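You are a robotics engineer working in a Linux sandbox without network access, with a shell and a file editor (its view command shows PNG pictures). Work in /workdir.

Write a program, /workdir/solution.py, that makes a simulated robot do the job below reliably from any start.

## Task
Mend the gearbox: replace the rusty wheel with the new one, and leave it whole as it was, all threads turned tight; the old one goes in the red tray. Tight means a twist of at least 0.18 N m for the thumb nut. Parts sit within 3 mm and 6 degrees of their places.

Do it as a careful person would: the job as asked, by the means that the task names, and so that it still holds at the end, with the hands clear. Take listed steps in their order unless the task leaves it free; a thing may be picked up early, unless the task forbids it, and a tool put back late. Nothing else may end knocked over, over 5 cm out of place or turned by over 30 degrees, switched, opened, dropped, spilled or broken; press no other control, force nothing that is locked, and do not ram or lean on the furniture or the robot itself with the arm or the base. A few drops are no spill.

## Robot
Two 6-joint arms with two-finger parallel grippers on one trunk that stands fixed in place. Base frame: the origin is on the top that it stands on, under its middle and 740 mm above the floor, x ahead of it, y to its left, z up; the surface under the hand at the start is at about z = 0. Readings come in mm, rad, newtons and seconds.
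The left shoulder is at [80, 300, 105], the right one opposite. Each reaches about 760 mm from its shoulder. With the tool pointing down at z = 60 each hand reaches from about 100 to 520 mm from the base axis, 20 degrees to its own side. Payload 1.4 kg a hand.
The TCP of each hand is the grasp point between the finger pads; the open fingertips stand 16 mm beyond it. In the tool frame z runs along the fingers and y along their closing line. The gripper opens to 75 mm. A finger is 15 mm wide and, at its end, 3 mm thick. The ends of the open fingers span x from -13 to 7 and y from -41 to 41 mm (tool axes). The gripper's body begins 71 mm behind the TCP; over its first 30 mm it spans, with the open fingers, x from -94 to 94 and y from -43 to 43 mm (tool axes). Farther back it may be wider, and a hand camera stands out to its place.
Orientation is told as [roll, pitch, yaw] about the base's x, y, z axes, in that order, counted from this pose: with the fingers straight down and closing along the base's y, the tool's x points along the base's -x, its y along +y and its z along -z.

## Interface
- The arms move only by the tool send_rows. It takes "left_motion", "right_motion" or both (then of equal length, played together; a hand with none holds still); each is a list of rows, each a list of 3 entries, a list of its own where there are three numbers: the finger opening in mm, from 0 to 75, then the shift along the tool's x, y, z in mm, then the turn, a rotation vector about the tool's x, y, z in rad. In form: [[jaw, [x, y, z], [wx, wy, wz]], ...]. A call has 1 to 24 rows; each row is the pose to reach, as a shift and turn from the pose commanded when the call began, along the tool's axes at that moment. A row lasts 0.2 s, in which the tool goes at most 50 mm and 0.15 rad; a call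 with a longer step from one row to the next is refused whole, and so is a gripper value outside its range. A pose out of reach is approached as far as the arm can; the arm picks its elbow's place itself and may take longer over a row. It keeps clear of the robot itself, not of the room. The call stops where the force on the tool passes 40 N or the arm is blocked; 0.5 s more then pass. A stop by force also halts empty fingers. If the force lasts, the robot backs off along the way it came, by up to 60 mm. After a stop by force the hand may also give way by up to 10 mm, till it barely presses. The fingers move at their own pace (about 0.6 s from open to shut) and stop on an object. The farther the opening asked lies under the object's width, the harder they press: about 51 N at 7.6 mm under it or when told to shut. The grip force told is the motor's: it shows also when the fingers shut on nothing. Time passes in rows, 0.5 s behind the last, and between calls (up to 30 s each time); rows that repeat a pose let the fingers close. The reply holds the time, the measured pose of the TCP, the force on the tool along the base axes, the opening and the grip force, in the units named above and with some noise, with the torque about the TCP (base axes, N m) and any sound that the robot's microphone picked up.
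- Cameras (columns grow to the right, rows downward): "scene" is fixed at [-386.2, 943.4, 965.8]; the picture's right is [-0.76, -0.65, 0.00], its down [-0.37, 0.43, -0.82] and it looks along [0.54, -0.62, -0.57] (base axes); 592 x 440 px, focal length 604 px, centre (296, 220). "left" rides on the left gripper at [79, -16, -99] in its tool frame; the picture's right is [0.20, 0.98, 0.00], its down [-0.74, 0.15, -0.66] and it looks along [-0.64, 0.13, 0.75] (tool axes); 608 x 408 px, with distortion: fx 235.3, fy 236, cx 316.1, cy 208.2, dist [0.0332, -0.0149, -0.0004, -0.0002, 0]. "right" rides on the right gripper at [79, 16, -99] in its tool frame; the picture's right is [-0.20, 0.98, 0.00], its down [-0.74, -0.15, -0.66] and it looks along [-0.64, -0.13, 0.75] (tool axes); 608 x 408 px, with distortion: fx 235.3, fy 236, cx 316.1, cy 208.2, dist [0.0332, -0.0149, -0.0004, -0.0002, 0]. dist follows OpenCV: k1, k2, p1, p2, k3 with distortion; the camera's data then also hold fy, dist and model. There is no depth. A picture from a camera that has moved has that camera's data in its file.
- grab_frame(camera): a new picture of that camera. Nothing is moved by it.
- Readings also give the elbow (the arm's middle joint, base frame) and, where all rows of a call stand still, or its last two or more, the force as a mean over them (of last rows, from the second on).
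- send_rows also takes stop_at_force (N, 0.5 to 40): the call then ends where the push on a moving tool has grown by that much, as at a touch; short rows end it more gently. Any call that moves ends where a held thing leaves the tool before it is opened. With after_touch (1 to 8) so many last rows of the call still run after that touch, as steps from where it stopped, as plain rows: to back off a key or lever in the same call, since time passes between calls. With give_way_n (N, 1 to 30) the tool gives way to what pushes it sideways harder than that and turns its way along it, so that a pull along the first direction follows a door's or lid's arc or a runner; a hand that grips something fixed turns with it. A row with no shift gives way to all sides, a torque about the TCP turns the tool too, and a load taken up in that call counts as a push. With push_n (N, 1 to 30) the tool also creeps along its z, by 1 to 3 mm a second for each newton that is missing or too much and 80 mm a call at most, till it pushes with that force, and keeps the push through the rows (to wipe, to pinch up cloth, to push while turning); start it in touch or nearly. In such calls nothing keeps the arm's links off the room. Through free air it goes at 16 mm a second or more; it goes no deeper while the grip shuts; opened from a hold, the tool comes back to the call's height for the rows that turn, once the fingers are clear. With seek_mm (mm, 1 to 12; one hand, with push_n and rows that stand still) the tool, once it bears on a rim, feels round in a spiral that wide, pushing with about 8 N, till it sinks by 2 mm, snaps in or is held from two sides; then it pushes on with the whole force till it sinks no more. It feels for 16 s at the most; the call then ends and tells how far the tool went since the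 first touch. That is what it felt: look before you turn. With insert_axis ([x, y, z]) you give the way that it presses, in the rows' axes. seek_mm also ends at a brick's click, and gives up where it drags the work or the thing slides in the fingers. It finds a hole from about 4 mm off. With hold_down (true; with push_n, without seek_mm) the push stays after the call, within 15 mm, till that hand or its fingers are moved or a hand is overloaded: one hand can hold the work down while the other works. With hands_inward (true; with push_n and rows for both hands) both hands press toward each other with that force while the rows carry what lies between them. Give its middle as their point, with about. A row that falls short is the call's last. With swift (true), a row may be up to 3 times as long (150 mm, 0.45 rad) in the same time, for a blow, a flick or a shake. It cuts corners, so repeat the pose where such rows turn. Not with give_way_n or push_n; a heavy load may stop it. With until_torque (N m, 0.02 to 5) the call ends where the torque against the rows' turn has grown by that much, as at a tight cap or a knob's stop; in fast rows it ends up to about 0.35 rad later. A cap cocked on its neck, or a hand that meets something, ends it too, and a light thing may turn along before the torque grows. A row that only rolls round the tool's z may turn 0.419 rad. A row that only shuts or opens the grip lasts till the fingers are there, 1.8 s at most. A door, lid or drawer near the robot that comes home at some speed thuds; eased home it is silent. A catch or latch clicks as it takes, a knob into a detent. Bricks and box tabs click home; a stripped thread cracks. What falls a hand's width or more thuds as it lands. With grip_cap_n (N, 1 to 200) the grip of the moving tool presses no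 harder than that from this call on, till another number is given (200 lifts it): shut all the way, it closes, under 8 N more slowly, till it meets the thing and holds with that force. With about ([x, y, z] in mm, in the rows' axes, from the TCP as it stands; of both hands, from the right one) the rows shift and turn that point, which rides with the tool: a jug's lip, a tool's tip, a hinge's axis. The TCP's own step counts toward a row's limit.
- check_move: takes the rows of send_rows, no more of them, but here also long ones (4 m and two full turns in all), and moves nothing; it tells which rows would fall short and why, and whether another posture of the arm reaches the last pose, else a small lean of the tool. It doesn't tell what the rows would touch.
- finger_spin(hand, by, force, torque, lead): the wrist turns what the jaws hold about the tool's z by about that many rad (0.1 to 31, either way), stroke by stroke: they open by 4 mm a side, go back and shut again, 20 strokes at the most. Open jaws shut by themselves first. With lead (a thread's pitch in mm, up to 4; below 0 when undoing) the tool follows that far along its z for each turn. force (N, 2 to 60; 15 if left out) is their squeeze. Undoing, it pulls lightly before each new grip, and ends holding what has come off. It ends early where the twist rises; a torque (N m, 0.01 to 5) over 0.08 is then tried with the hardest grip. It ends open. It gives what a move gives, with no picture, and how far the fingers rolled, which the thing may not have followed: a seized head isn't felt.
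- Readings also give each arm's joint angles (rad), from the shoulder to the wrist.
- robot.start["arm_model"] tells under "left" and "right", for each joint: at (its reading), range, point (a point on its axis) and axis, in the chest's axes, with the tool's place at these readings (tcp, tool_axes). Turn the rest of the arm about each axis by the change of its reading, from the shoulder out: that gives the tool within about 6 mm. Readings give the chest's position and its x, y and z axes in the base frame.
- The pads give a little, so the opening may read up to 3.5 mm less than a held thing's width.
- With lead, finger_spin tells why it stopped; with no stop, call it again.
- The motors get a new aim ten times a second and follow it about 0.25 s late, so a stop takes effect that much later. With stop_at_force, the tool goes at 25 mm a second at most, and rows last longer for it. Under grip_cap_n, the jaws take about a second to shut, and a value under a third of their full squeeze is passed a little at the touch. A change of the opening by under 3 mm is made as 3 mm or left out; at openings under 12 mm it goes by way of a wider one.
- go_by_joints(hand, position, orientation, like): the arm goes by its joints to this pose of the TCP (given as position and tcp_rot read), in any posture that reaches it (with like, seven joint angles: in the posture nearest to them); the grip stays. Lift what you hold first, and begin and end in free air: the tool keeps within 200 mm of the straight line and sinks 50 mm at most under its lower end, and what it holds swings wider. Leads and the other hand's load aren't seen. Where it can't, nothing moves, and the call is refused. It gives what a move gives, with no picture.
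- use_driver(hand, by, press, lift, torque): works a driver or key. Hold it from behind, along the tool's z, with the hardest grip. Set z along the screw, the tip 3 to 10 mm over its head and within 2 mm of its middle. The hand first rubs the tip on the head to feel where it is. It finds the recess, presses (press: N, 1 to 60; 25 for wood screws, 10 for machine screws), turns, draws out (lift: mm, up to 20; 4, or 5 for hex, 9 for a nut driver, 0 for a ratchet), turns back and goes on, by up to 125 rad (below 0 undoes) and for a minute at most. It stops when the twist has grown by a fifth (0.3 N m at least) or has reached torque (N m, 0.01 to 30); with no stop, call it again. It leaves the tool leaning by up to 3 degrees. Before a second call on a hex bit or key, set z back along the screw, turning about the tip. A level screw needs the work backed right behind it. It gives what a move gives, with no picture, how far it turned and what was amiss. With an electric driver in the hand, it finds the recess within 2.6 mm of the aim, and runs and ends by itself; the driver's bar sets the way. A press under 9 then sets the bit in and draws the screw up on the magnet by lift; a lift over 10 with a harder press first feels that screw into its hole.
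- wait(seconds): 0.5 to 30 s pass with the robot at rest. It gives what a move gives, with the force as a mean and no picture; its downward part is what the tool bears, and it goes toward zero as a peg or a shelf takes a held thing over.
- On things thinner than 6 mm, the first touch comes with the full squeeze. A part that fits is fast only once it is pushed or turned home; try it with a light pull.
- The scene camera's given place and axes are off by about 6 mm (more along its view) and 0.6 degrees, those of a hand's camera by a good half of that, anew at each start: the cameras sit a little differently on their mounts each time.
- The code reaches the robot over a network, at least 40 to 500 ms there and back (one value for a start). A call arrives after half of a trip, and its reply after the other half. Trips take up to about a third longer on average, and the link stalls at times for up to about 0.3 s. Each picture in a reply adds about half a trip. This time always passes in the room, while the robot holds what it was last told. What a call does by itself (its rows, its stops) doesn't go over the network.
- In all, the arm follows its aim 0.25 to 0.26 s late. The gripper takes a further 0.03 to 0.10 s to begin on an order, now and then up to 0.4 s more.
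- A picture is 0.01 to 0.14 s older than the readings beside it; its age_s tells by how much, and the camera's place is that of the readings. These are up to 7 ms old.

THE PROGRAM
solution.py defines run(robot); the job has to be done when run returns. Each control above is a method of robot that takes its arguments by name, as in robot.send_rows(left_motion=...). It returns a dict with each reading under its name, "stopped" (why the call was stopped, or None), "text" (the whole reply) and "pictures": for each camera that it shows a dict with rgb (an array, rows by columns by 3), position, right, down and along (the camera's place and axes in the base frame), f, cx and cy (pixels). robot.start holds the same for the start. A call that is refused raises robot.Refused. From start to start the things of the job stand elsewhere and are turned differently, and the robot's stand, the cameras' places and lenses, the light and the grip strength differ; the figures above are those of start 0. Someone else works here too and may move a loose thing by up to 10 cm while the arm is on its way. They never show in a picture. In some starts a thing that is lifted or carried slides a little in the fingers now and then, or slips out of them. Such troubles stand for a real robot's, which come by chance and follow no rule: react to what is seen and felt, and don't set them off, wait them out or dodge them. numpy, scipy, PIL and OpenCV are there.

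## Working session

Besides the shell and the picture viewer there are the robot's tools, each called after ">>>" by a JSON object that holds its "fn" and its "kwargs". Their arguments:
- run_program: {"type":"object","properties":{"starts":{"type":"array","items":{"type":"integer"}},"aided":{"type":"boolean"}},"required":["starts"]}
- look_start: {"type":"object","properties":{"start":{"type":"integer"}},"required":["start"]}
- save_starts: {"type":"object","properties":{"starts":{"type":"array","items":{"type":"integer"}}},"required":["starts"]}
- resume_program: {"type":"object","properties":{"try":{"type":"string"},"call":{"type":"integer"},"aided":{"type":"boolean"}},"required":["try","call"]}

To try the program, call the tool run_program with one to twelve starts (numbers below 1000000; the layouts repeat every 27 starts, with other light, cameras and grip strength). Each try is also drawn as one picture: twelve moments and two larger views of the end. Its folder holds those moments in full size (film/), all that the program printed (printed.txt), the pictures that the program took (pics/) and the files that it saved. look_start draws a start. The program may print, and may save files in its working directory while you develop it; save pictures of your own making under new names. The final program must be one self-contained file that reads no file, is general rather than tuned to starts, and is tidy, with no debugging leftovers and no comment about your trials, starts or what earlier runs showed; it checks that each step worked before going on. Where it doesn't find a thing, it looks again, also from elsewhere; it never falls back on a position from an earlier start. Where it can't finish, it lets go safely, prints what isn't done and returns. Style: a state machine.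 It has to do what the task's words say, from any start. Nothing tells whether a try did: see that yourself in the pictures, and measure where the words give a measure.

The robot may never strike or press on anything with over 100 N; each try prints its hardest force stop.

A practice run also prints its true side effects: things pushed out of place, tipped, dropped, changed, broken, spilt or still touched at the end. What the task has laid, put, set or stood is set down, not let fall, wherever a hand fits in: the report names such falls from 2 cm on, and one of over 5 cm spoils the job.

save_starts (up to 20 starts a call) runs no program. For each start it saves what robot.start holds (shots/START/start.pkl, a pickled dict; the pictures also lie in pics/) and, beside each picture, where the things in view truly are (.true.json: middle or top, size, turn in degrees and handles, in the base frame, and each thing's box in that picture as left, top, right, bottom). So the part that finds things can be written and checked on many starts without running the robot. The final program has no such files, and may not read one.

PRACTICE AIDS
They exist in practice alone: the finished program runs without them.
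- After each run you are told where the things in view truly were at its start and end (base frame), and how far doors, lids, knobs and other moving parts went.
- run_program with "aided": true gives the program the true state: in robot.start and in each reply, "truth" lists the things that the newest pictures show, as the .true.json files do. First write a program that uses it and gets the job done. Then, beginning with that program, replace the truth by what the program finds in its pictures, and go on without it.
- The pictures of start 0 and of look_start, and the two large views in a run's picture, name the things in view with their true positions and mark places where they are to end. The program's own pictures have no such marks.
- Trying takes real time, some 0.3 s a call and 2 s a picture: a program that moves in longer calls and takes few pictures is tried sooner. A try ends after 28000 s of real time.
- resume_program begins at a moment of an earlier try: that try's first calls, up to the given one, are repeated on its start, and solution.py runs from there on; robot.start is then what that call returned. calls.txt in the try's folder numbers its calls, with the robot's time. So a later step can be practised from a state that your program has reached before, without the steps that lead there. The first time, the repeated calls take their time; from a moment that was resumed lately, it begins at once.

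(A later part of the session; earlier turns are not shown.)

```bash
cd /workdir && cat src/80_fit.py
```

```text
# ---------------------------------------------------------------- fitting parts

THREAD_START = 54.2   # height of a nut's underside where its thread takes
PRESS = 6.0           # how far under a part the motors aim to seat it
TIGHT = 0.45          # N m as the motors tell it, which includes their friction


class Fitter(Handler):
    """Puts parts on their pins and works the thumb nuts."""

    def height_of(self, part):
        return self.pose_of(part)[2, 3]

    def line_up(self, part, seat, height):
        """Holds the part over its seat, by looks at both."""
        hand = part.hand

        def tool():
            return self.box @ raised(seat, height - seat[2, 3]) @ inverse(part.held)

        hand.move(tool(), pace=10)
        for _ in range(5):
            hand.settle(tool(), 0.35, 0.9, 0.006 if part is self.cover else 0.014)
            self.see_box(hand)
            error = gap(hand.pose(), tool())
            if norm(error[:2]) < 0.5 and abs(error[5]) < (0.007 if part is self.cover else 0.03):
                return
            if norm(error[:2]) > 8:
                raise Trouble("the gearbox has moved")

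    def sink(self, part, floor):
        """Lowers a part till it stops, and wiggles it where it stops above the floor. True if it gets there."""
        hand, wiggles = part.hand, [4.0, 3.2, 2.4]
        for _ in range(24):
            before = self.height_of(part)
            hand.shift(-UP * np.clip(PRESS + hand.lead() + np.clip(before - floor, 0, 2), 0, 5), pace=2.5)
            if before - self.height_of(part) > 0.4 or hand.lead() > 1 - PRESS:
                continue
            if self.height_of(part) < floor + min(3.0, (part.entry - floor) / 2):
                return True
            if not wiggles:
                break
            hand.wiggle(wiggles.pop(), 0.015 if part is self.cover else 0.06)
        return False

    def back_out(self, part, why):
        """Puts a part down on the table, so that the next try begins with a new grip."""
        self.park(part)
        raise Trouble(f"the {part.name} {why}")

    def insert(self, part, seat, floor):
        """Brings a held part down on its pin or pins."""
        hand = part.hand
        self.travel(hand, self.box @ raised(seat, 76 - seat[2, 3]) @ inverse(part.held))
        self.see_box(hand)
        for _ in range(3):
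            self.line_up(part, seat, part.entry + 2.5)
            if self.sink(part, floor):
                return
            self.draw_up(part, part.entry + 5)
        self.back_out(part, "doesn't go on")

    def snap_home(self, part):
        """Pushes a push fit harder and harder till it snaps home, and eases off."""
        hand, home = part.hand, False
        while not (home or hand.stopped) and hand.reading("force")[2] < 32 and hand.lead() > -70:
            hand.shift(-UP * 4, pace=2)
            home = self.link.heard("snap")
        hand.shift(UP * (-2.5 - hand.lead()), pace=10)
        if not home:
            self.draw_up(part, part.entry + 5)
            self.back_out(part, "doesn't snap home")

    def seat_for(self, part, seat):
        """Fetches a part for a seat, and returns that seat turned as suits the hand."""
        goal = self.fetch(part, lambda: part.alike(self.box @ seat))
        return inverse(self.box) @ goal

    def sits(self, part, picture):
        """Does the picture show the part in its seat?"""
        guesses = [raised(part.mounted, z) for z in (0, 3)]
        pose, share = self.fit_mounted(part, picture, guesses, [0.4, 0.4, 3, 0.01, 0.01, 0.05])
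        return share > 0.28 and abs(pose[2, 3] - part.seat[2, 3]) < 2.2

    def check_seat(self, part, hand):
        for roll in (0.0, 0.7, -0.7, None):
            picture = self.sight_box(hand)
            if picture and self.sits(part, picture):
                return
            if roll is not None:
                self.view(hand, self.pose_of(part)[:3, 3], roll)
        raise Trouble(f"the {part.name} doesn't sit in its place")

    # -------- thumb nuts

    def axis_of(self, nut):
        return apply(self.box @ nut.mounted, nut.pinches[0] + PAD * UP)

    def heading_in(self, hand, low, high):
        middle = (low + high) / 2
        return middle + wrap(heading_of(hand.pose()) - middle)

    def regrip(self, hand, nut, start, end):
        hand.grip(nut.jaw - 2)
        if not hand.twirl(self.axis_of(nut), start, end):
            raise Trouble("the hand was stopped beside a thumb nut")
        self.squeeze(hand, nut)

    def tug(self, hand):
        """Pulls lightly. Returns how far the hand has risen; 0, and goes back, if it is held."""
        aim, before = hand.aim, hand.pose()[2, 3]
        hand.shift(UP * (8.5 - hand.lead()), pace=4)
        if hand.pose()[2, 3] - before > 2.5:
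            return hand.pose()[2, 3] - before
        hand.glide(aim)
        return 0.0

    def unscrew(self, nut):
        """Turns a nut till a light pull takes it off its stud."""
        hand = self.reach_for(nut, leans=(0.0,))
        low, high = hand.roll_span(self.axis_of(nut))
        heading, rise = self.heading_in(hand, low, high), (high - low) / (2 * np.pi) * THREAD
        for _ in range(18):
            self.regrip(hand, nut, heading, low)
            step = min(rise, THREAD_START - nut.mounted[2, 3])
            if not hand.twirl(self.axis_of(nut), low, high, step):
                raise Trouble("a thumb nut doesn't turn")
            nut.mounted, heading = raised(nut.mounted, step), high
            if nut.mounted[2, 3] > THREAD_START - 0.7:
                aim, lifted = hand.aim, self.tug(hand)
                if lifted:
                    nut.mounted = raised(nut.mounted, lifted)
                    self.take(hand, nut)
                    if self.draw_up(nut, nut.entry + 6):
                        return
                    nut.place(mounted=raised(nut.seat, THREAD_START - nut.seat[2, 3]))
                    hand.glide(aim)
        raise Trouble("a thumb nut doesn't come off")

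    def twist(self, hand):
        return hand.reading("moment")[2]

    def tighten(self, hand, nut, heading):
        """Small turns till the twist is enough. Returns the new heading and the greatest twist."""
        most = 0.0
        for count in range(12):
            hand.twirl(self.axis_of(nut), heading, heading - 0.06)
            heading, most = heading - 0.06, max(most, self.twist(hand))
            if most > TIGHT or (count > 3 and most < 0.17):
                break
        return heading, most

    def screw_down(self, hand, nut):
        """Turns a gripped nut down its stud till it is tight, and lets go of it."""
        low, high = hand.roll_span(self.axis_of(nut))
        heading, slips = self.heading_in(hand, low, high), 0
        for _ in range(22):
            if heading - low < 1.0 or tilt_of(hand.pose()) > 0.07:
                self.regrip(hand, nut, heading, high)
                heading = high
            step = min((heading - low) / (2 * np.pi) * THREAD, nut.mounted[2, 3] - nut.seat[2, 3])
            press = 3.5 if nut.mounted[2, 3] > THREAD_START - 1.2 else 1.0
            ran = hand.twirl(self.axis_of(nut) - UP * press, heading, low, -step, until_torque=0.26)
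            nut.mounted, heading = raised(nut.mounted, -step), self.heading_in(hand, low, high)
            if hand.opening < nut.width - 5:
                raise Trouble("the fingers have come off a thumb nut")
            if not ran or self.twist(hand) > 0.25:
                if heading - low < 0.8 or slips:
                    self.regrip(hand, nut, heading, low + 2)
                    heading = low + 2
                heading, twist = self.tighten(hand, nut, heading)
                slips += twist > 0.75 * TIGHT
                if twist > TIGHT or slips > 2:
                    hand.grip(nut.jaw)
                    hand.shift(UP * 30, pace=12)
                    return
        raise Trouble("a thumb nut doesn't get tight")
```

```bash
cd /workdir && cat src/70_moves.py
```

```text
# ---------------------------------------------------------------- moving about and handling parts

CRUISE, MARGIN = 52.0, 13.0   # on its way, all of a hand stays this high, and this far from known things
DROOP = 50.0                  # the crank goes this much higher over things, as its arm may swing down in the fingers
LEANS = (0.0, 0.19, -0.19, 0.38, -0.38, 0.55, -0.55)
SPARE = 0.08                  # rad of the joints' ranges, and a like share of other limits, that plans leave unused


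def in_the_open(tool):
    """Is this a place to choose for a hand: off the trunk, the wall on the right and what stands at the back?"""
    return 120 < tool[0, 3] < 390 and -405 < tool[1, 3] < 470 and norm(tool[:2, 3]) > 170


def cost_of(option):
    return option[0]


class Handler(Cell):
    """Looks for parts, picks them up and sets them down."""

    def __init__(self, robot):
        super().__init__(robot)
        self.used_spots, self.reserved, self.missed = [np.zeros(3)], [], []

    def lift_clear(self, hand, pose, body):
        least = CRUISE
        if hand.load is self.crank:
            under = apply(pose @ self.crank.held, self.crank.shape.skin)
            least += DROOP * (~self.table.was_bare(under) & (norm(under[:, :2] - self.box[:2, 3]) > 170)).any()
        pose = raised(pose, max(0.0, least - apply(pose, body)[:, 2].min()))
        while self.clearance(apply(pose, body)) < MARGIN and pose[2, 3] < 170:
            pose = raised(pose, 5)
        return pose

    def travel(self, hand, goal, jaw=None):
        """Brings a hand to a pose, after the other hand has made way."""
        for other in self.hands:
            if other is not hand and other.pose()[1, 3] * other.mirror[1, 1] < 270:
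                self.retire(other)
        self.hop(hand, goal, jaw)

    def hop(self, hand, goal, jaw=None):
        """Straight up, across and straight down."""
        hand.anchor()
        body = hand_points(max(hand.opening, jaw or 0))
        if hand.load:
            body = np.vstack([body, apply(hand.load.held, hand.load.shape.skin)])
        way = [self.lift_clear(hand, pose, body) for pose in hand.way(hand.pose(), goal)]
        heights = np.array([pose[2, 3] for pose in way])
        heights = np.minimum(np.maximum.accumulate(heights), np.maximum.accumulate(heights[::-1])[::-1])
        way = [hand.leaned(raised(pose, z - pose[2, 3])) for pose, z in zip(way, heights)]
        aims = [hand.aim_for(pose) for pose in (way[0], *way, way[-1], hand.leaned(goal))]
        if not hand.glide(*aims, jaw=jaw):
            hand.shunned.append(goal)
            raise Trouble(f"the {hand.side} hand was stopped on its way")

    def retire(self, hand):
        side = hand.mirror[1, 1]
        goal = pointing((255, 385 * side, 150), 0.4 * side, 0.1)
        if norm(gap(hand.pose(), goal)[:3]) > 25:
            self.hop(hand, goal)

    def viewpoint(self, hand, target, roll):
        """A pose from which the target shows ahead of the fingers; None if the hand has none."""
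        options = lattice([-0.35, -0.15, 0.0, 0.15, 0.35, 0.55, 0.7], [0.15, 0.3, 0.45, 0.6, 0.7])
        for lean, above in options[np.argsort(abs(options - [0.15, 0.3]) @ [1, 1.6])]:
            tool = pointing((0, 0, 150), hand.chain.bearing(target) + roll, lean)
            camera = tool @ hand.camera
            ray = camera[:3, :3] @ [0, -above, 1]
            tool = shifted(tool, target - camera[:3, 3] - ray * (target[2] - camera[2, 3]) / ray[2])
            if in_the_open(tool) and hand.reaches(tool):
                return tool
        return None

    def nearest_hand(self, point):
        return min(self.hands, key=lambda hand: norm(point[:2] - hand.chain.foot))

    def view(self, hand, target, roll=0.0):
        """Brings a hand to where it sees the target. False if there is no such place."""
        tool = self.viewpoint(hand, target, roll)
        if tool is not None:
            self.travel(hand, tool, None if hand.load else OPEN)
        return tool is not None

    def overlook(self, hand, outward, radius=205):
        """Brings a hand to where it has a wide view of the table, in a direction turned outward from straight ahead."""
        bearing = outward * hand.mirror[1, 1]
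        place = apply(flat(*hand.chain.foot, 0, bearing), (radius, 0, 155))
        self.travel(hand, pointing(place, bearing), None if hand.load else OPEN)

    def locate_box(self, hand):
        for roll in () if self.box is None else (0, 0.5):
            if self.view(hand, apply(self.box, (0, 0, 20)), roll) and self.sight_box(hand):
                return
        for outward, radius in ((-0.95, 205), (-0.65, 250), (-1.1, 290), (-0.8, 330), (-0.35, 205)):
            self.overlook(hand, outward, radius)
            if self.sight_box(hand):
                return
        raise Trouble(f"the {hand.side} hand doesn't find the gearbox")

    def see_box(self, hand):
        """A picture with the gearbox in it, from where the hand is."""
        picture = self.sight_box(hand) or self.sight_box(hand)
        if picture is None:
            self.locate_box(hand)
            raise Trouble("the gearbox was not where it had been")
        return picture

    def glimpse(self, part, place, roll):
        """Looks at a place. Where the part shows, that is noted as a place to look again."""
        hand = self.nearest_hand(place)
        seen = self.view(hand, place * [1, 1, 0], roll) and self.spot(part, self.look(hand))
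        part.lose(part.lying)
        return seen

    def locate(self, part):
        """Looks for a lost part, round where it was and then all over the table, till two views of it agree."""
        if not part.lost:
            return
        last = part.lying
        near = apply(self.box if last is None else last, part.shape.middle) * [1, 1, 0]
        places = lattice([170, 290, 410], np.arange(-450, 451, 150.0), [0])
        places = np.vstack([near, places[np.argsort(norm(places - near))]])
        if (self.find_fallen if part.fallen else self.find_standing)(part, places):
            return part.place(lying=part.lying)
        part.lose(last)
        part.fallen = part is not self.tray and not part.fallen
        raise Trouble(f"the {part.name} is nowhere to be seen")

    def find_standing(self, part, places):
        for count, roll in ((1, 0.0), (1, 0.8), (7, 0.0), (4, -0.8), (99, 0.4)):
            for place in places[:count]:
                if not self.glimpse(part, place, roll):
                    continue
                for turn in (0.5, -0.5):
                    first = part.lying
                    if self.glimpse(part, first[:3, 3], roll + turn) and norm(gap(first, part.lying)[:3]) < 22:
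                        return True
        return False

    def views_round(self, place, turn):
        """Up to three pictures of a place, from different sides."""
        pictures = []
        for hand in sorted(self.hands, key=lambda hand: norm(place[:2] - hand.chain.foot)):
            if hand.pose()[2, 3] < 140:
                hand.move(hand.leaned(raised(hand.pose(), 145 - hand.pose()[2, 3])))
            for roll in turn + np.array([0.8, 0.0, -0.8, -1.4, 1.4]):
                if len(pictures) < 3 and self.view(hand, place * [1, 1, 0] + 20 * UP, roll):
                    pictures.append(self.look_about(hand))
        return pictures

    def find_fallen(self, part, places):
        for place in places:
            before = None
            for turn in (0.0, 0.4, -0.4):
                pictures = self.views_round(place, turn)
                if len(pictures) < 2:
                    continue
                pose, share = Rummage(pictures, part.shape, part.hues, self.things(part), place, self.table).best()
                if share < 0.3:
                    break
                middle = apply(pose, part.shape.middle)
                again = before is not None and norm(gap(before, pose)[:3]) < 8
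                if again or (share > 0.45 and norm((middle - place)[:2]) < 70):
                    part.lying = pose
                    return True
                place, before = middle, pose
        return False

    # -------- picking up

    def awkwardness(self, hand, tool):
        """The arm's strain, and at the gearbox how far the camera is from its best side."""
        at_box = norm(tool[:2, 3] - self.box[:2, 3]) < 90
        return hand.strain(tool) + at_box * 0.25 * wrap(heading_of(tool) - yaw_of(self.box) - np.pi / 2) ** 2

    def can_work(self, hand, part, tool, spare=0.0):
        """Can the hand hold the part at this pose, open its fingers there and rise?"""
        fingers = np.vstack([hand_points(part.width), hand_points(part.jaw)])
        reached = hand.reaches(tool, spare) and hand.reaches(raised(tool, 24), spare)
        return reached and self.clearance(apply(tool, fingers), part) > 0.5 + 15 * spare

    def tightness(self, hand, part, tool):
        """The cost of working at a pose with little or nothing to spare; infinite where it can't be done."""
        if not self.can_work(hand, part, tool, -SPARE):
            return np.inf
        return 0.0 if self.can_work(hand, part, tool, SPARE) else 1.5 if self.can_work(hand, part, tool) else 6.0

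    def grips(self, part, hands, leans=LEANS):
        """Cost, hand and tool pose in the part's frame of the ways to take a part, the easiest first."""
        pose, options = self.pose_of(part), []
        for hand, heading, lean in product(hands, part.headings, leans):
            grip = raised(part.grip(heading, lean), 6 * abs(lean))   # leaning fingers dip a corner
            tool = pose @ grip
            if hand.radius(tool) < 560:
                misses = sum(norm(gap(tool, T) * [1, 1, 1, 0, 0, 50]) < 25 for T in self.missed)
                options.append((self.awkwardness(hand, tool) + 2 * abs(lean) + 0.7 * misses, hand, grip))
        return sorted(options, key=cost_of)

    def choose_grip(self, part, goals, leans=LEANS):
        """The easiest hand and grip that serve for one of the goals too; else for none."""
        pose, best = self.pose_of(part), (np.inf, None, None)
        for cost, hand, grip in self.grips(part, self.hands, leans):
            if cost < best[0] and (cost := cost + self.tightness(hand, part, pose @ grip)) < best[0]:
                cost += self.best_goal(hand, part, grip, goals)[0] if goals else 0
                best = min(best, (cost, hand, grip), key=cost_of)
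        if best[1] is None:
            raise Trouble(f"no hand can take the {part.name}")
        return best[1:]

    def rescue_grip(self, part):
        """The hand and grip that can stand a fallen part most nearly upright; in a nook, the fingertips."""
        fingers, options = np.vstack([hand_points(part.width + 5), hand_points(part.jaw)]), []
        for piece, heading, lean in product(range(len(part.pinches)), ALL_ROUND, np.arange(-45, 45) * 0.07):
            deep = part.lying @ part.grip(heading, lean, piece)
            for rise in (0, 3.5, 7, 10) if deep[2, 2] < -0.55 else ():
                tool = raised(deep, rise)
                points, grip = apply(tool, fingers), inverse(part.lying) @ tool
                if points[:, 2].min() > 0 and (room := self.clearance(points)) > 0.5:
                    stance = part.stance(grip)
                    cost = 8 * part.askew(stance) + apply(stance, part.shape.middle)[2] / 5 + 3 * abs(lean)
                    cost += 3 * abs(tool[2, 1]) + piece + 1.5 * max(0, 4.5 - room) + (rise / 5) ** 2
                    options += [(cost + hand.strain(tool), hand, grip) for hand in self.hands]
                    break
        for _, hand, grip in sorted(options, key=cost_of):
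            tool, start = part.lying @ grip, part.lying @ grip @ flat(0, 0, -45)
            if self.can_work(hand, part, tool) and hand.reaches(start):
                return hand, grip
        part.lose(part.lying)
        raise Trouble(f"no hand can take the {part.name} as it lies")

    def best_goal(self, hand, part, grip, goals):
        """Cost and pose of the easiest goal for a part in this grip; None in place of it if none can be reached."""
        options = sorted(((self.awkwardness(hand, goal @ grip), goal) for goal in goals
                          if hand.radius(goal @ grip) < 560), key=cost_of)
        options = [(cost + self.tightness(hand, part, goal @ grip), goal) for cost, goal in options[:4]]
        return min([(12.0, None), *options], key=cost_of)

    def close_in(self, hand, part, grip):
        """Brings the open fingers round a part, with a look at each stage. False if it has moved or is in the way."""
        def tool(back=0):
            return self.pose_of(part) @ grip @ flat(0, 0, -back)

        for back in (45, 22, 0, 0):
            before = tool()
            if back == 45:
                self.travel(hand, tool(back), part.jaw)
            elif norm(gap(hand.pose(), tool(back))[:3]) > 3:
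                hand.move(tool(back), pace=12)
            if back < 45:
                hand.settle(tool(back), *((1.5, 3.0, 0.03) if back else ()))
            if part.mounted is not None:
                self.see_box(hand)
            elif not self.follow(part, hand):
                part.lose(part.lying)
                return False
            change, miss = gap(before, tool()), norm(gap(hand.pose(), tool())[:3])
            if norm(change[:2]) > 6 + back / 4 or abs(change[5]) > 0.3 or (back == 0 and miss > 9):
                return False
            if back == 0 and miss < 1.3:
                return True
        return hand.settle(tool(), 1.5, 2.0, 0.04)

    def reach_for(self, part, goals=None, leans=LEANS):
        for _ in range(5):
            self.locate(part)
            hand, grip = self.rescue_grip(part) if part.fallen else self.choose_grip(part, goals, leans)
            if self.close_in(hand, part, grip):
                return hand
            self.missed.append(self.pose_of(part) @ grip)
            if part.fallen:
                hand.shunned.append(part.lying @ grip)
                part.lose(part.lying)
                hand.move(hand.leaned(hand.pose() @ flat(0, 0, -25)), pace=12)
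        raise Trouble(f"the fingers don't get round the {part.name}")

    def squeeze(self, hand, part):
        hand.grip(0)
        if not -4.2 < hand.opening - part.width < (4.5 if part.fallen else 2.8):
            if part.mounted is None:
                part.lose(part.lying)
            raise Trouble(f"the fingers have missed the {part.name}")

    def take(self, hand, part):
        """From now on the part goes with the hand, whose pads have centred it."""
        held = inverse(hand.pose()) @ self.pose_of(part)
        pinch, axis = min(apply(held, part.pinches), key=norm), held[:3, 2]
        held = turned(held, np.cross(axis, unit(axis * [1, 0, 1])), pinch)
        part.place(hand=hand, held=shifted(held, [0, -pinch[1], 0]))

    def draw_up(self, part, height):
        """Lifts a held part till its underside is at a height, easing it where it sticks."""
        hand, stuck = part.hand, 0
        while (left := height - self.pose_of(part)[2, 3]) > 1:
            hand.shift(UP * min(left + 2, 20 - hand.lead()), pace=4)
            if hand.lead() > 14:
                stuck += 1
                hand.wiggle(1.5 * stuck, 0.01 * stuck)
            if stuck > 3 or hand.stopped:
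                return False
        return True

    def pick(self, part, goals=None):
        hand, mounted = self.reach_for(part, goals), part.mounted
        self.squeeze(hand, part)
        self.take(hand, part)
        part.held = self.fit_held(part, hand.look(), part.held, doubt=2.5)[0]
        if mounted is None:
            self.draw_up(part, self.pose_of(part)[2, 3] + (25 if part.fallen else 12))
        elif not self.draw_up(part, part.entry + 6):
            hand.shift(UP * -hand.lead())
            part.place(mounted=mounted)
            raise Trouble(f"the {part.name} doesn't come up")

    def fetch(self, part, goals):
        """Gets the part into a hand that can put it at one of the goals, by way of the table if need be."""
        for _ in range(3):
            if not part.hand:
                self.pick(part, goals())
            goal = self.best_goal(part.hand, part, inverse(part.held), goals())[1]
            if goal is not None:
                return goal
            self.park(part, self.nearest_hand(goals()[0][:3, 3]))
        raise Trouble(f"no hand gets the {part.name} to its place")

    # -------- setting down

    def footprint(self, part, grip):
        """Points of the part's frame that need bare table under them, to set it down in this grip."""
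        stance, fingers = part.stance(grip), apply(grip, hand_points(part.jaw))
        points = np.vstack([part.shape.skin, fingers[apply(stance, fingers)[:, 2] < 35]])
        return points[np.unique((apply(stance, points)[:, :2] / 10).round(), axis=0, return_index=True)[1]]

    def free_space(self):
        """A function that tells how far points are from all of the table that is taken, reserved or unknown."""
        pieces = [apply(pose, np.vstack(rings)) for shape, pose in self.things() for rings in shape.hulls]
        return self.table.gauge(pieces + self.reserved)

    def parking_spot(self, part, hand, grip, taker):
        """Cost and pose on bare table, within easy reach of the part's hand and of the hand that is to take it next."""
        outline, room_at = self.footprint(part, grip), self.free_space()
        spots = self.table.points[::3, ::3].reshape(-1, 3)
        spots = spots[(room_at(spots) > 15) & (abs(norm(spots[:, :2] - hand.chain.foot) - 320) < 150)]
        costs = norm(spots - self.box[:3, 3]) / 500 + 2.0 * (norm(spots[:, None] - self.used_spots).min(1) < 50)
        costs += np.maximum(0, norm(spots[:, :2] - taker.chain.foot) - 350) / 40
        options, rest = [], part.stance(grip)
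        on_edge = part.askew(rest) > 0.7   # it will be taken from the far side next, so the wrist leans sideways
        for yaw in ALL_ROUND:
            stance = flat(0, 0, 0, yaw) @ rest
            rooms = room_at(spots[:, None] + apply(stance, outline)).min(1, initial=99)
            for spot, cost, room in zip(spots, costs, rooms):
                pose = shifted(stance, spot)
                if room > 9 and in_the_open(tool := pose @ grip) and abs(roll := hand.roll(tool)) < 2.1:
                    cost += hand.strain(tool) + max(0, 50 - room) / 20 + max(0, 20 - room) / 3
                    cost += 2 * (abs(roll) > 1.6) + 2 * (hand.radius(tool) < 205) + 4 * on_edge * abs(np.cos(roll))
                    options.append((cost, pose))
        for cost, pose in sorted(options, key=cost_of)[:1500]:
            if self.can_work(hand, part, pose @ grip, SPARE / 2):
                return cost, pose
        return np.inf, None

    def berths(self, part):
        """The best pose on the table for a part yet to be taken, with its patch; the other hand's too, if as good."""
        options = []
        for hand in self.hands:
            for effort, _, grip in self.grips(part, [hand]):
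                if hand.reaches(self.pose_of(part) @ grip, SPARE):
                    cost, pose = self.parking_spot(part, hand, grip, hand)
                    options += [] if pose is None else [(effort + cost, pose, self.footprint(part, grip))]
                    break
        options.sort(key=cost_of)
        return [(pose, apply(pose, outline)) for cost, pose, outline in options if cost < options[0][0] + 1]

    def park(self, part, taker=None):
        hand = part.hand
        for attempt in range(8):
            pose = self.parking_spot(part, hand, inverse(part.held), taker or hand)[1]
            if pose is None:
                self.reserved = self.reserved if attempt < 2 else []
                self.overlook(hand, (0.3, -0.3, -0.8, -1.1)[attempt % 4], 205 if attempt < 4 else 280)
                self.look(hand)
                continue
            self.used_spots.append(pose[:3, 3])
            self.travel(hand, raised(pose, CRUISE) @ inverse(part.held))
            self.look(hand)
            free = self.free_space()(apply(pose, self.footprint(part, inverse(part.held)))).min() > 4
            if free and self.set_down(part, pose):
                return
        raise Trouble(f"there is no room for the {part.name}")

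    def touch_down(self, hand, steps):
        """Lowers a hand by steps till it bears on something. False if it never does."""
        for step in steps:
            before = hand.pose()[2, 3]
            hand.shift(-UP * step, pace=3)
            if before - hand.pose()[2, 3] < 1.2 and hand.lead() < -4:
                return True
        return False

    def set_down(self, part, pose):
        """Lowers a part from above a pose till it stands, and lets go. False if something is in the way."""
        hand = part.hand
        if not hand.move(raised(pose, 7) @ inverse(part.held), pace=12):
            return False
        hand.settle(raised(pose, 7) @ inverse(part.held), 2.0, 4.0, 0.02, 2)
        if not self.touch_down(hand, (7, 4, 4, 4, 4)):
            raise Trouble(f"the {part.name} finds nothing to stand on")
        if self.pose_of(part)[2, 3] - pose[2, 3] > 7:
            return False
        lying = self.pose_of(part)
        self.let_go(part, lying=raised(lying, pose[2, 3] - lying[2, 3]))
        if part.fallen or not self.spot(part, self.look(hand)):
            part.lose(part.lying)
        return True

    def let_go(self, part, **place):
        hand = part.hand
        hand.shift(UP * max(0.0, -2.5 - hand.lead()), rest=0)
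        part.place(**place)
        hand.grip(part.jaw)
        hand.shift(UP * 30, pace=12)
```

```bash
cd /workdir && cat src/90_job.py; cat runs/036_start128/printed.txt; sed -n 100,150p runs/036_start128/calls.txt | cut -c1-260
```

```text
# ---------------------------------------------------------------- the job

class Step(Enum):
    SURVEY = "find the gearbox, the new wheel and the red tray"
    CRANK_OFF = "take off the crank"
    NUTS_OFF = "take off the thumb nuts"
    COVER_OFF = "take off the cover"
    OLD_WHEEL_OUT = "put the rusty wheel in the red tray"
    NEW_WHEEL_IN = "put in the new wheel"
    COVER_ON = "put the cover back"
    NUTS_ON = "turn the thumb nuts on tight"
    CRANK_ON = "put the crank back"
    INSPECT = "look the work over"
    DONE = "done"


class Job(Fitter):
    """One method for each step. Each can be begun again after trouble, and returns the step that follows."""

    def __init__(self, robot):
        super().__init__(robot)
        self.tight = set()

    def survey(self):
        hints = {part: [(part.lying, 0.0)] for part in (self.tray, self.new) if part.lost}
        for hand in self.hands:
            if not hand.calibrated:
                if not hand.find_camera():
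                    self.retire(hand)
                    hand.find_camera()
                self.locate_box(hand)
            self.locate_box(hand)
            for outward, radius in ((-0.75, 205), (-0.2, 260), (0.35, 205)):
                self.overlook(hand, outward, radius)
                picture = self.look(hand)
                for part, seen in hints.items():
                    if best_fit(seen)[1] < 0.8:
                        merit = self.spot(part, picture)
                        seen.append((part.lying, merit))
                        part.lose(best_fit(seen)[0])
        self.locate(self.tray)
        self.locate(self.new)
        return Step.CRANK_OFF

    def put_aside(self, part):
        if part.mounted is not None:
            self.pick(part, [pose for pose, _ in self.berths(part)])
        if part.hand:
            self.park(part)
        if part.lost:
            self.locate(part)

    def crank_off(self):
        self.reserved = []
        self.reserved = [patch for _, patch in self.berths(self.cover)[:1]]
        self.put_aside(self.crank)
        return Step.NUTS_OFF

    def nuts_off(self):
        for nut in self.nuts:
            if nut.mounted is not None:
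                self.unscrew(nut)
            self.put_aside(nut)
        return Step.COVER_OFF

    def cover_off(self):
        self.reserved = []
        self.put_aside(self.cover)
        return Step.OLD_WHEEL_OUT

    def in_tray(self, part):
        if part.lying is None or part.lost or self.tray.lost:
            return False
        return (abs(apply(inverse(self.tray.lying) @ part.lying, part.shape.middle)) < (55, 40, 28)).all()

    def old_wheel_out(self):
        old, tray = self.old, self.tray
        for _ in range(4):
            self.locate(tray)
            self.locate(old)
            if self.in_tray(old):
                return Step.NEW_WHEEL_IN
            goal = self.fetch(old, lambda: old.alike(flat(*tray.lying[:2, 3], 4)))
            self.travel(old.hand, raised(goal, CRUISE) @ inverse(old.held))
            if not self.spot(tray, self.look(old.hand)):
                tray.lose(tray.lying)
            elif norm(gap(goal, tray.lying)[:2]) < 12:
                self.set_down(old, goal)
        raise Trouble("the rusty wheel is not in the tray")

    def brass_turn(self, hand):
        """By how much the brass wheel is turned from how it stood."""
        brass = self.brass
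        guesses = [brass.mounted @ flat(0, 0, 0, k * TOOTH / 4) for k in (0, 1, -1, 2)]
        pose, share = self.fit_mounted(brass, self.see_box(hand), guesses, [0.2, 0.2, 0.2, 0.002, 0.002, 0.2])
        if share > 0.25:
            brass.mounted = brass.seat @ flat(0, 0, 0, wrap(yaw_of(pose) - yaw_of(brass.seat), TOOTH))
        return yaw_of(brass.mounted) - yaw_of(brass.seat)

    def mount(self, part, seat):
        self.insert(part, seat, seat[2, 3])
        hand = part.hand
        self.let_go(part, mounted=seat)
        self.check_seat(part, hand)
        return hand

    def new_wheel_in(self):
        new = self.new
        seat = self.seat_for(new, new.seat)
        self.travel(new.hand, self.box @ raised(seat, 48) @ inverse(new.held))
        hand = self.mount(new, seat @ flat(0, 0, 0, -self.brass_turn(new.hand)))
        self.brass_turn(hand)
        return Step.COVER_ON

    def cover_on(self):
        self.mount(self.cover, self.seat_for(self.cover, self.cover.seat))
        return Step.NUTS_ON

    def nuts_on(self):
        for nut in self.nuts:
            if nut in self.tight:
                continue
            if nut.mounted is not None:
                self.unscrew(nut)
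            start = self.seat_for(nut, raised(nut.seat, THREAD_START - nut.seat[2, 3]))
            self.insert(nut, start, THREAD_START)
            hand = nut.hand
            nut.place(mounted=start)
            self.screw_down(hand, nut)
            self.check_seat(nut, hand)
            self.tight.add(nut)
        return Step.CRANK_ON

    def crank_on(self):
        crank = self.crank
        turn = yaw_of(self.brass.mounted) - yaw_of(self.brass.seat)
        seat = self.seat_for(crank, crank.seat @ flat(0, 0, 0, turn))
        self.insert(crank, seat, seat[2, 3])
        self.snap_home(crank)
        hand = crank.hand
        hand.glide(turned(hand.aim, -turn * UP, hand.aim[:3, 3]))
        self.let_go(crank, mounted=crank.seat)
        self.check_seat(crank, hand)
        return Step.INSPECT

    def inspect(self):
        for part in (self.tray, self.old):
            if not part.hand:
                part.lose(part.lying)
        self.old_wheel_out()
        for part in (self.crank, *self.nuts, self.cover):
            self.check_seat(part, self.nearest_hand(self.box[:3, 3]))
        return Step.DONE

    def is_settled(self, part):
        """May a fallen part stay where it is: on its own pin, upright and free, or as scrap in the tray?"""
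        pose = inverse(self.box) @ part.lying
        off = gap(min(part.alike(part.seat), key=lambda T: norm(gap(T, pose)[3:])), pose)
        if norm(off[:2]) < 2.5 and norm(off[3:5]) < 0.2 and abs(off[5]) < 0.4 and pose[2, 3] < part.entry - 1:
            part.place(mounted=flat(*part.seat[:2, 3], max(pose[2, 3], part.seat[2, 3]), yaw_of(pose)))
            part.fallen = False
        elif part.askew(pose) < 0.15 and pose[2, 3] < 12:
            part.fallen = self.clearance(apply(part.lying, part.shape.skin), part) < 12
        return not part.fallen or (part is self.old and self.in_tray(part))

    def retrieve(self, part):
        """Stands a fallen part on the table. One that lies far from upright is turned in several goes."""
        for _ in range(6):
            if not part.hand:
                self.locate(part)
                if self.is_settled(part):
                    return
                self.pick(part)
            self.park(part)
        raise Trouble(f"the {part.name} doesn't stay upright")

    def unclench(self):
        """Frees every hand that carries nothing from what it may be gripping."""
        for hand in self.hands:
            if not hand.load and hand.jaw == 0:
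                hand.grip(min(OPEN, hand.opening + 14))

    def withdraw(self):
        """Sets down what is held, on bare table or else right where it is, and takes the hands out of the way."""
        for hand in self.hands:
            try:
                self.unclench()
                with suppress(Trouble):
                    if hand.load:
                        self.park(hand.load)
                if hand.load and self.touch_down(hand, [5] * 40):
                    self.let_go(hand.load, lying=self.pose_of(hand.load))
                self.retire(hand)
            except FAULTS as trouble:
                print(f"The {hand.side} hand is not clear: {trouble}.")

    def work(self, step):
        failures = Counter()
        while step is not Step.DONE and failures[step] < 6:
            try:
                self.unclench()
                for part in self.parts:
                    if part.fallen:
                        self.retrieve(part)
                step = getattr(self, step.name.lower())()
            except FAULTS as trouble:
                failures[step] += 1
                print(f"Trouble with '{step.value}': {trouble}.")
        self.withdraw()
        left = list(Step)[list(Step).index(step):-1]
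        print("Not done: " + "; ".join(s.value for s in left) + "." if left else "The gearbox is mended.")


def run(robot):
    Job(robot).work(Step.SURVEY)
Trouble with 'take off the thumb nuts': the thumb nut has swung round in the fingers.
Trouble with 'take off the thumb nuts': the thumb nut has swung round in the fingers.
The gearbox is mended.
100 195.8 s send_rows
101 196.9 s send_rows
102 202.3 s send_rows
103 204.5 s send_rows
104 205.7 s send_rows
105 211.1 s send_rows
106 213.2 s send_rows
107 214.4 s send_rows
108 219.8 s send_rows
109 222.0 s send_rows
110 223.2 s send_rows
111 228.6 s send_rows
112 230.7 s send_rows
113 231.7 s send_rows
114 237.1 s send_rows
115 239.3 s send_rows
116 240.4 s send_rows
117 245.8 s send_rows
118 248.0 s send_rows
119 249.4 s send_rows
120 250.4 s send_rows
121 251.5 s send_rows
122 256.9 s send_rows
123 259.2 s send_rows
124 260.3 s send_rows
125 265.7 s send_rows
126 267.9 s send_rows
127 269.1 s send_rows
128 270.2 s send_rows
129 275.8 s send_rows
130 277.9 s send_rows
131 277.9 s grab_frame
132 285.2 s send_rows
133 286.8 s send_rows
134 286.9 s grab_frame
135 293.8 s send_rows
136 296.2 s send_rows
137 296.3 s grab_frame
138 298.0 s send_rows
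139 299.4 s send_rows
140 300.5 s send_rows
141 301.7 s send_rows
142 302.5 s send_rows
143 303.7 s send_rows
144 305.1 s send_rows
145 306.6 s send_rows
146 309.0 s send_rows
147 309.1 s grab_frame
148 314.4 s send_rows
149 314.5 s grab_frame
150 318.2 s send_rows
```

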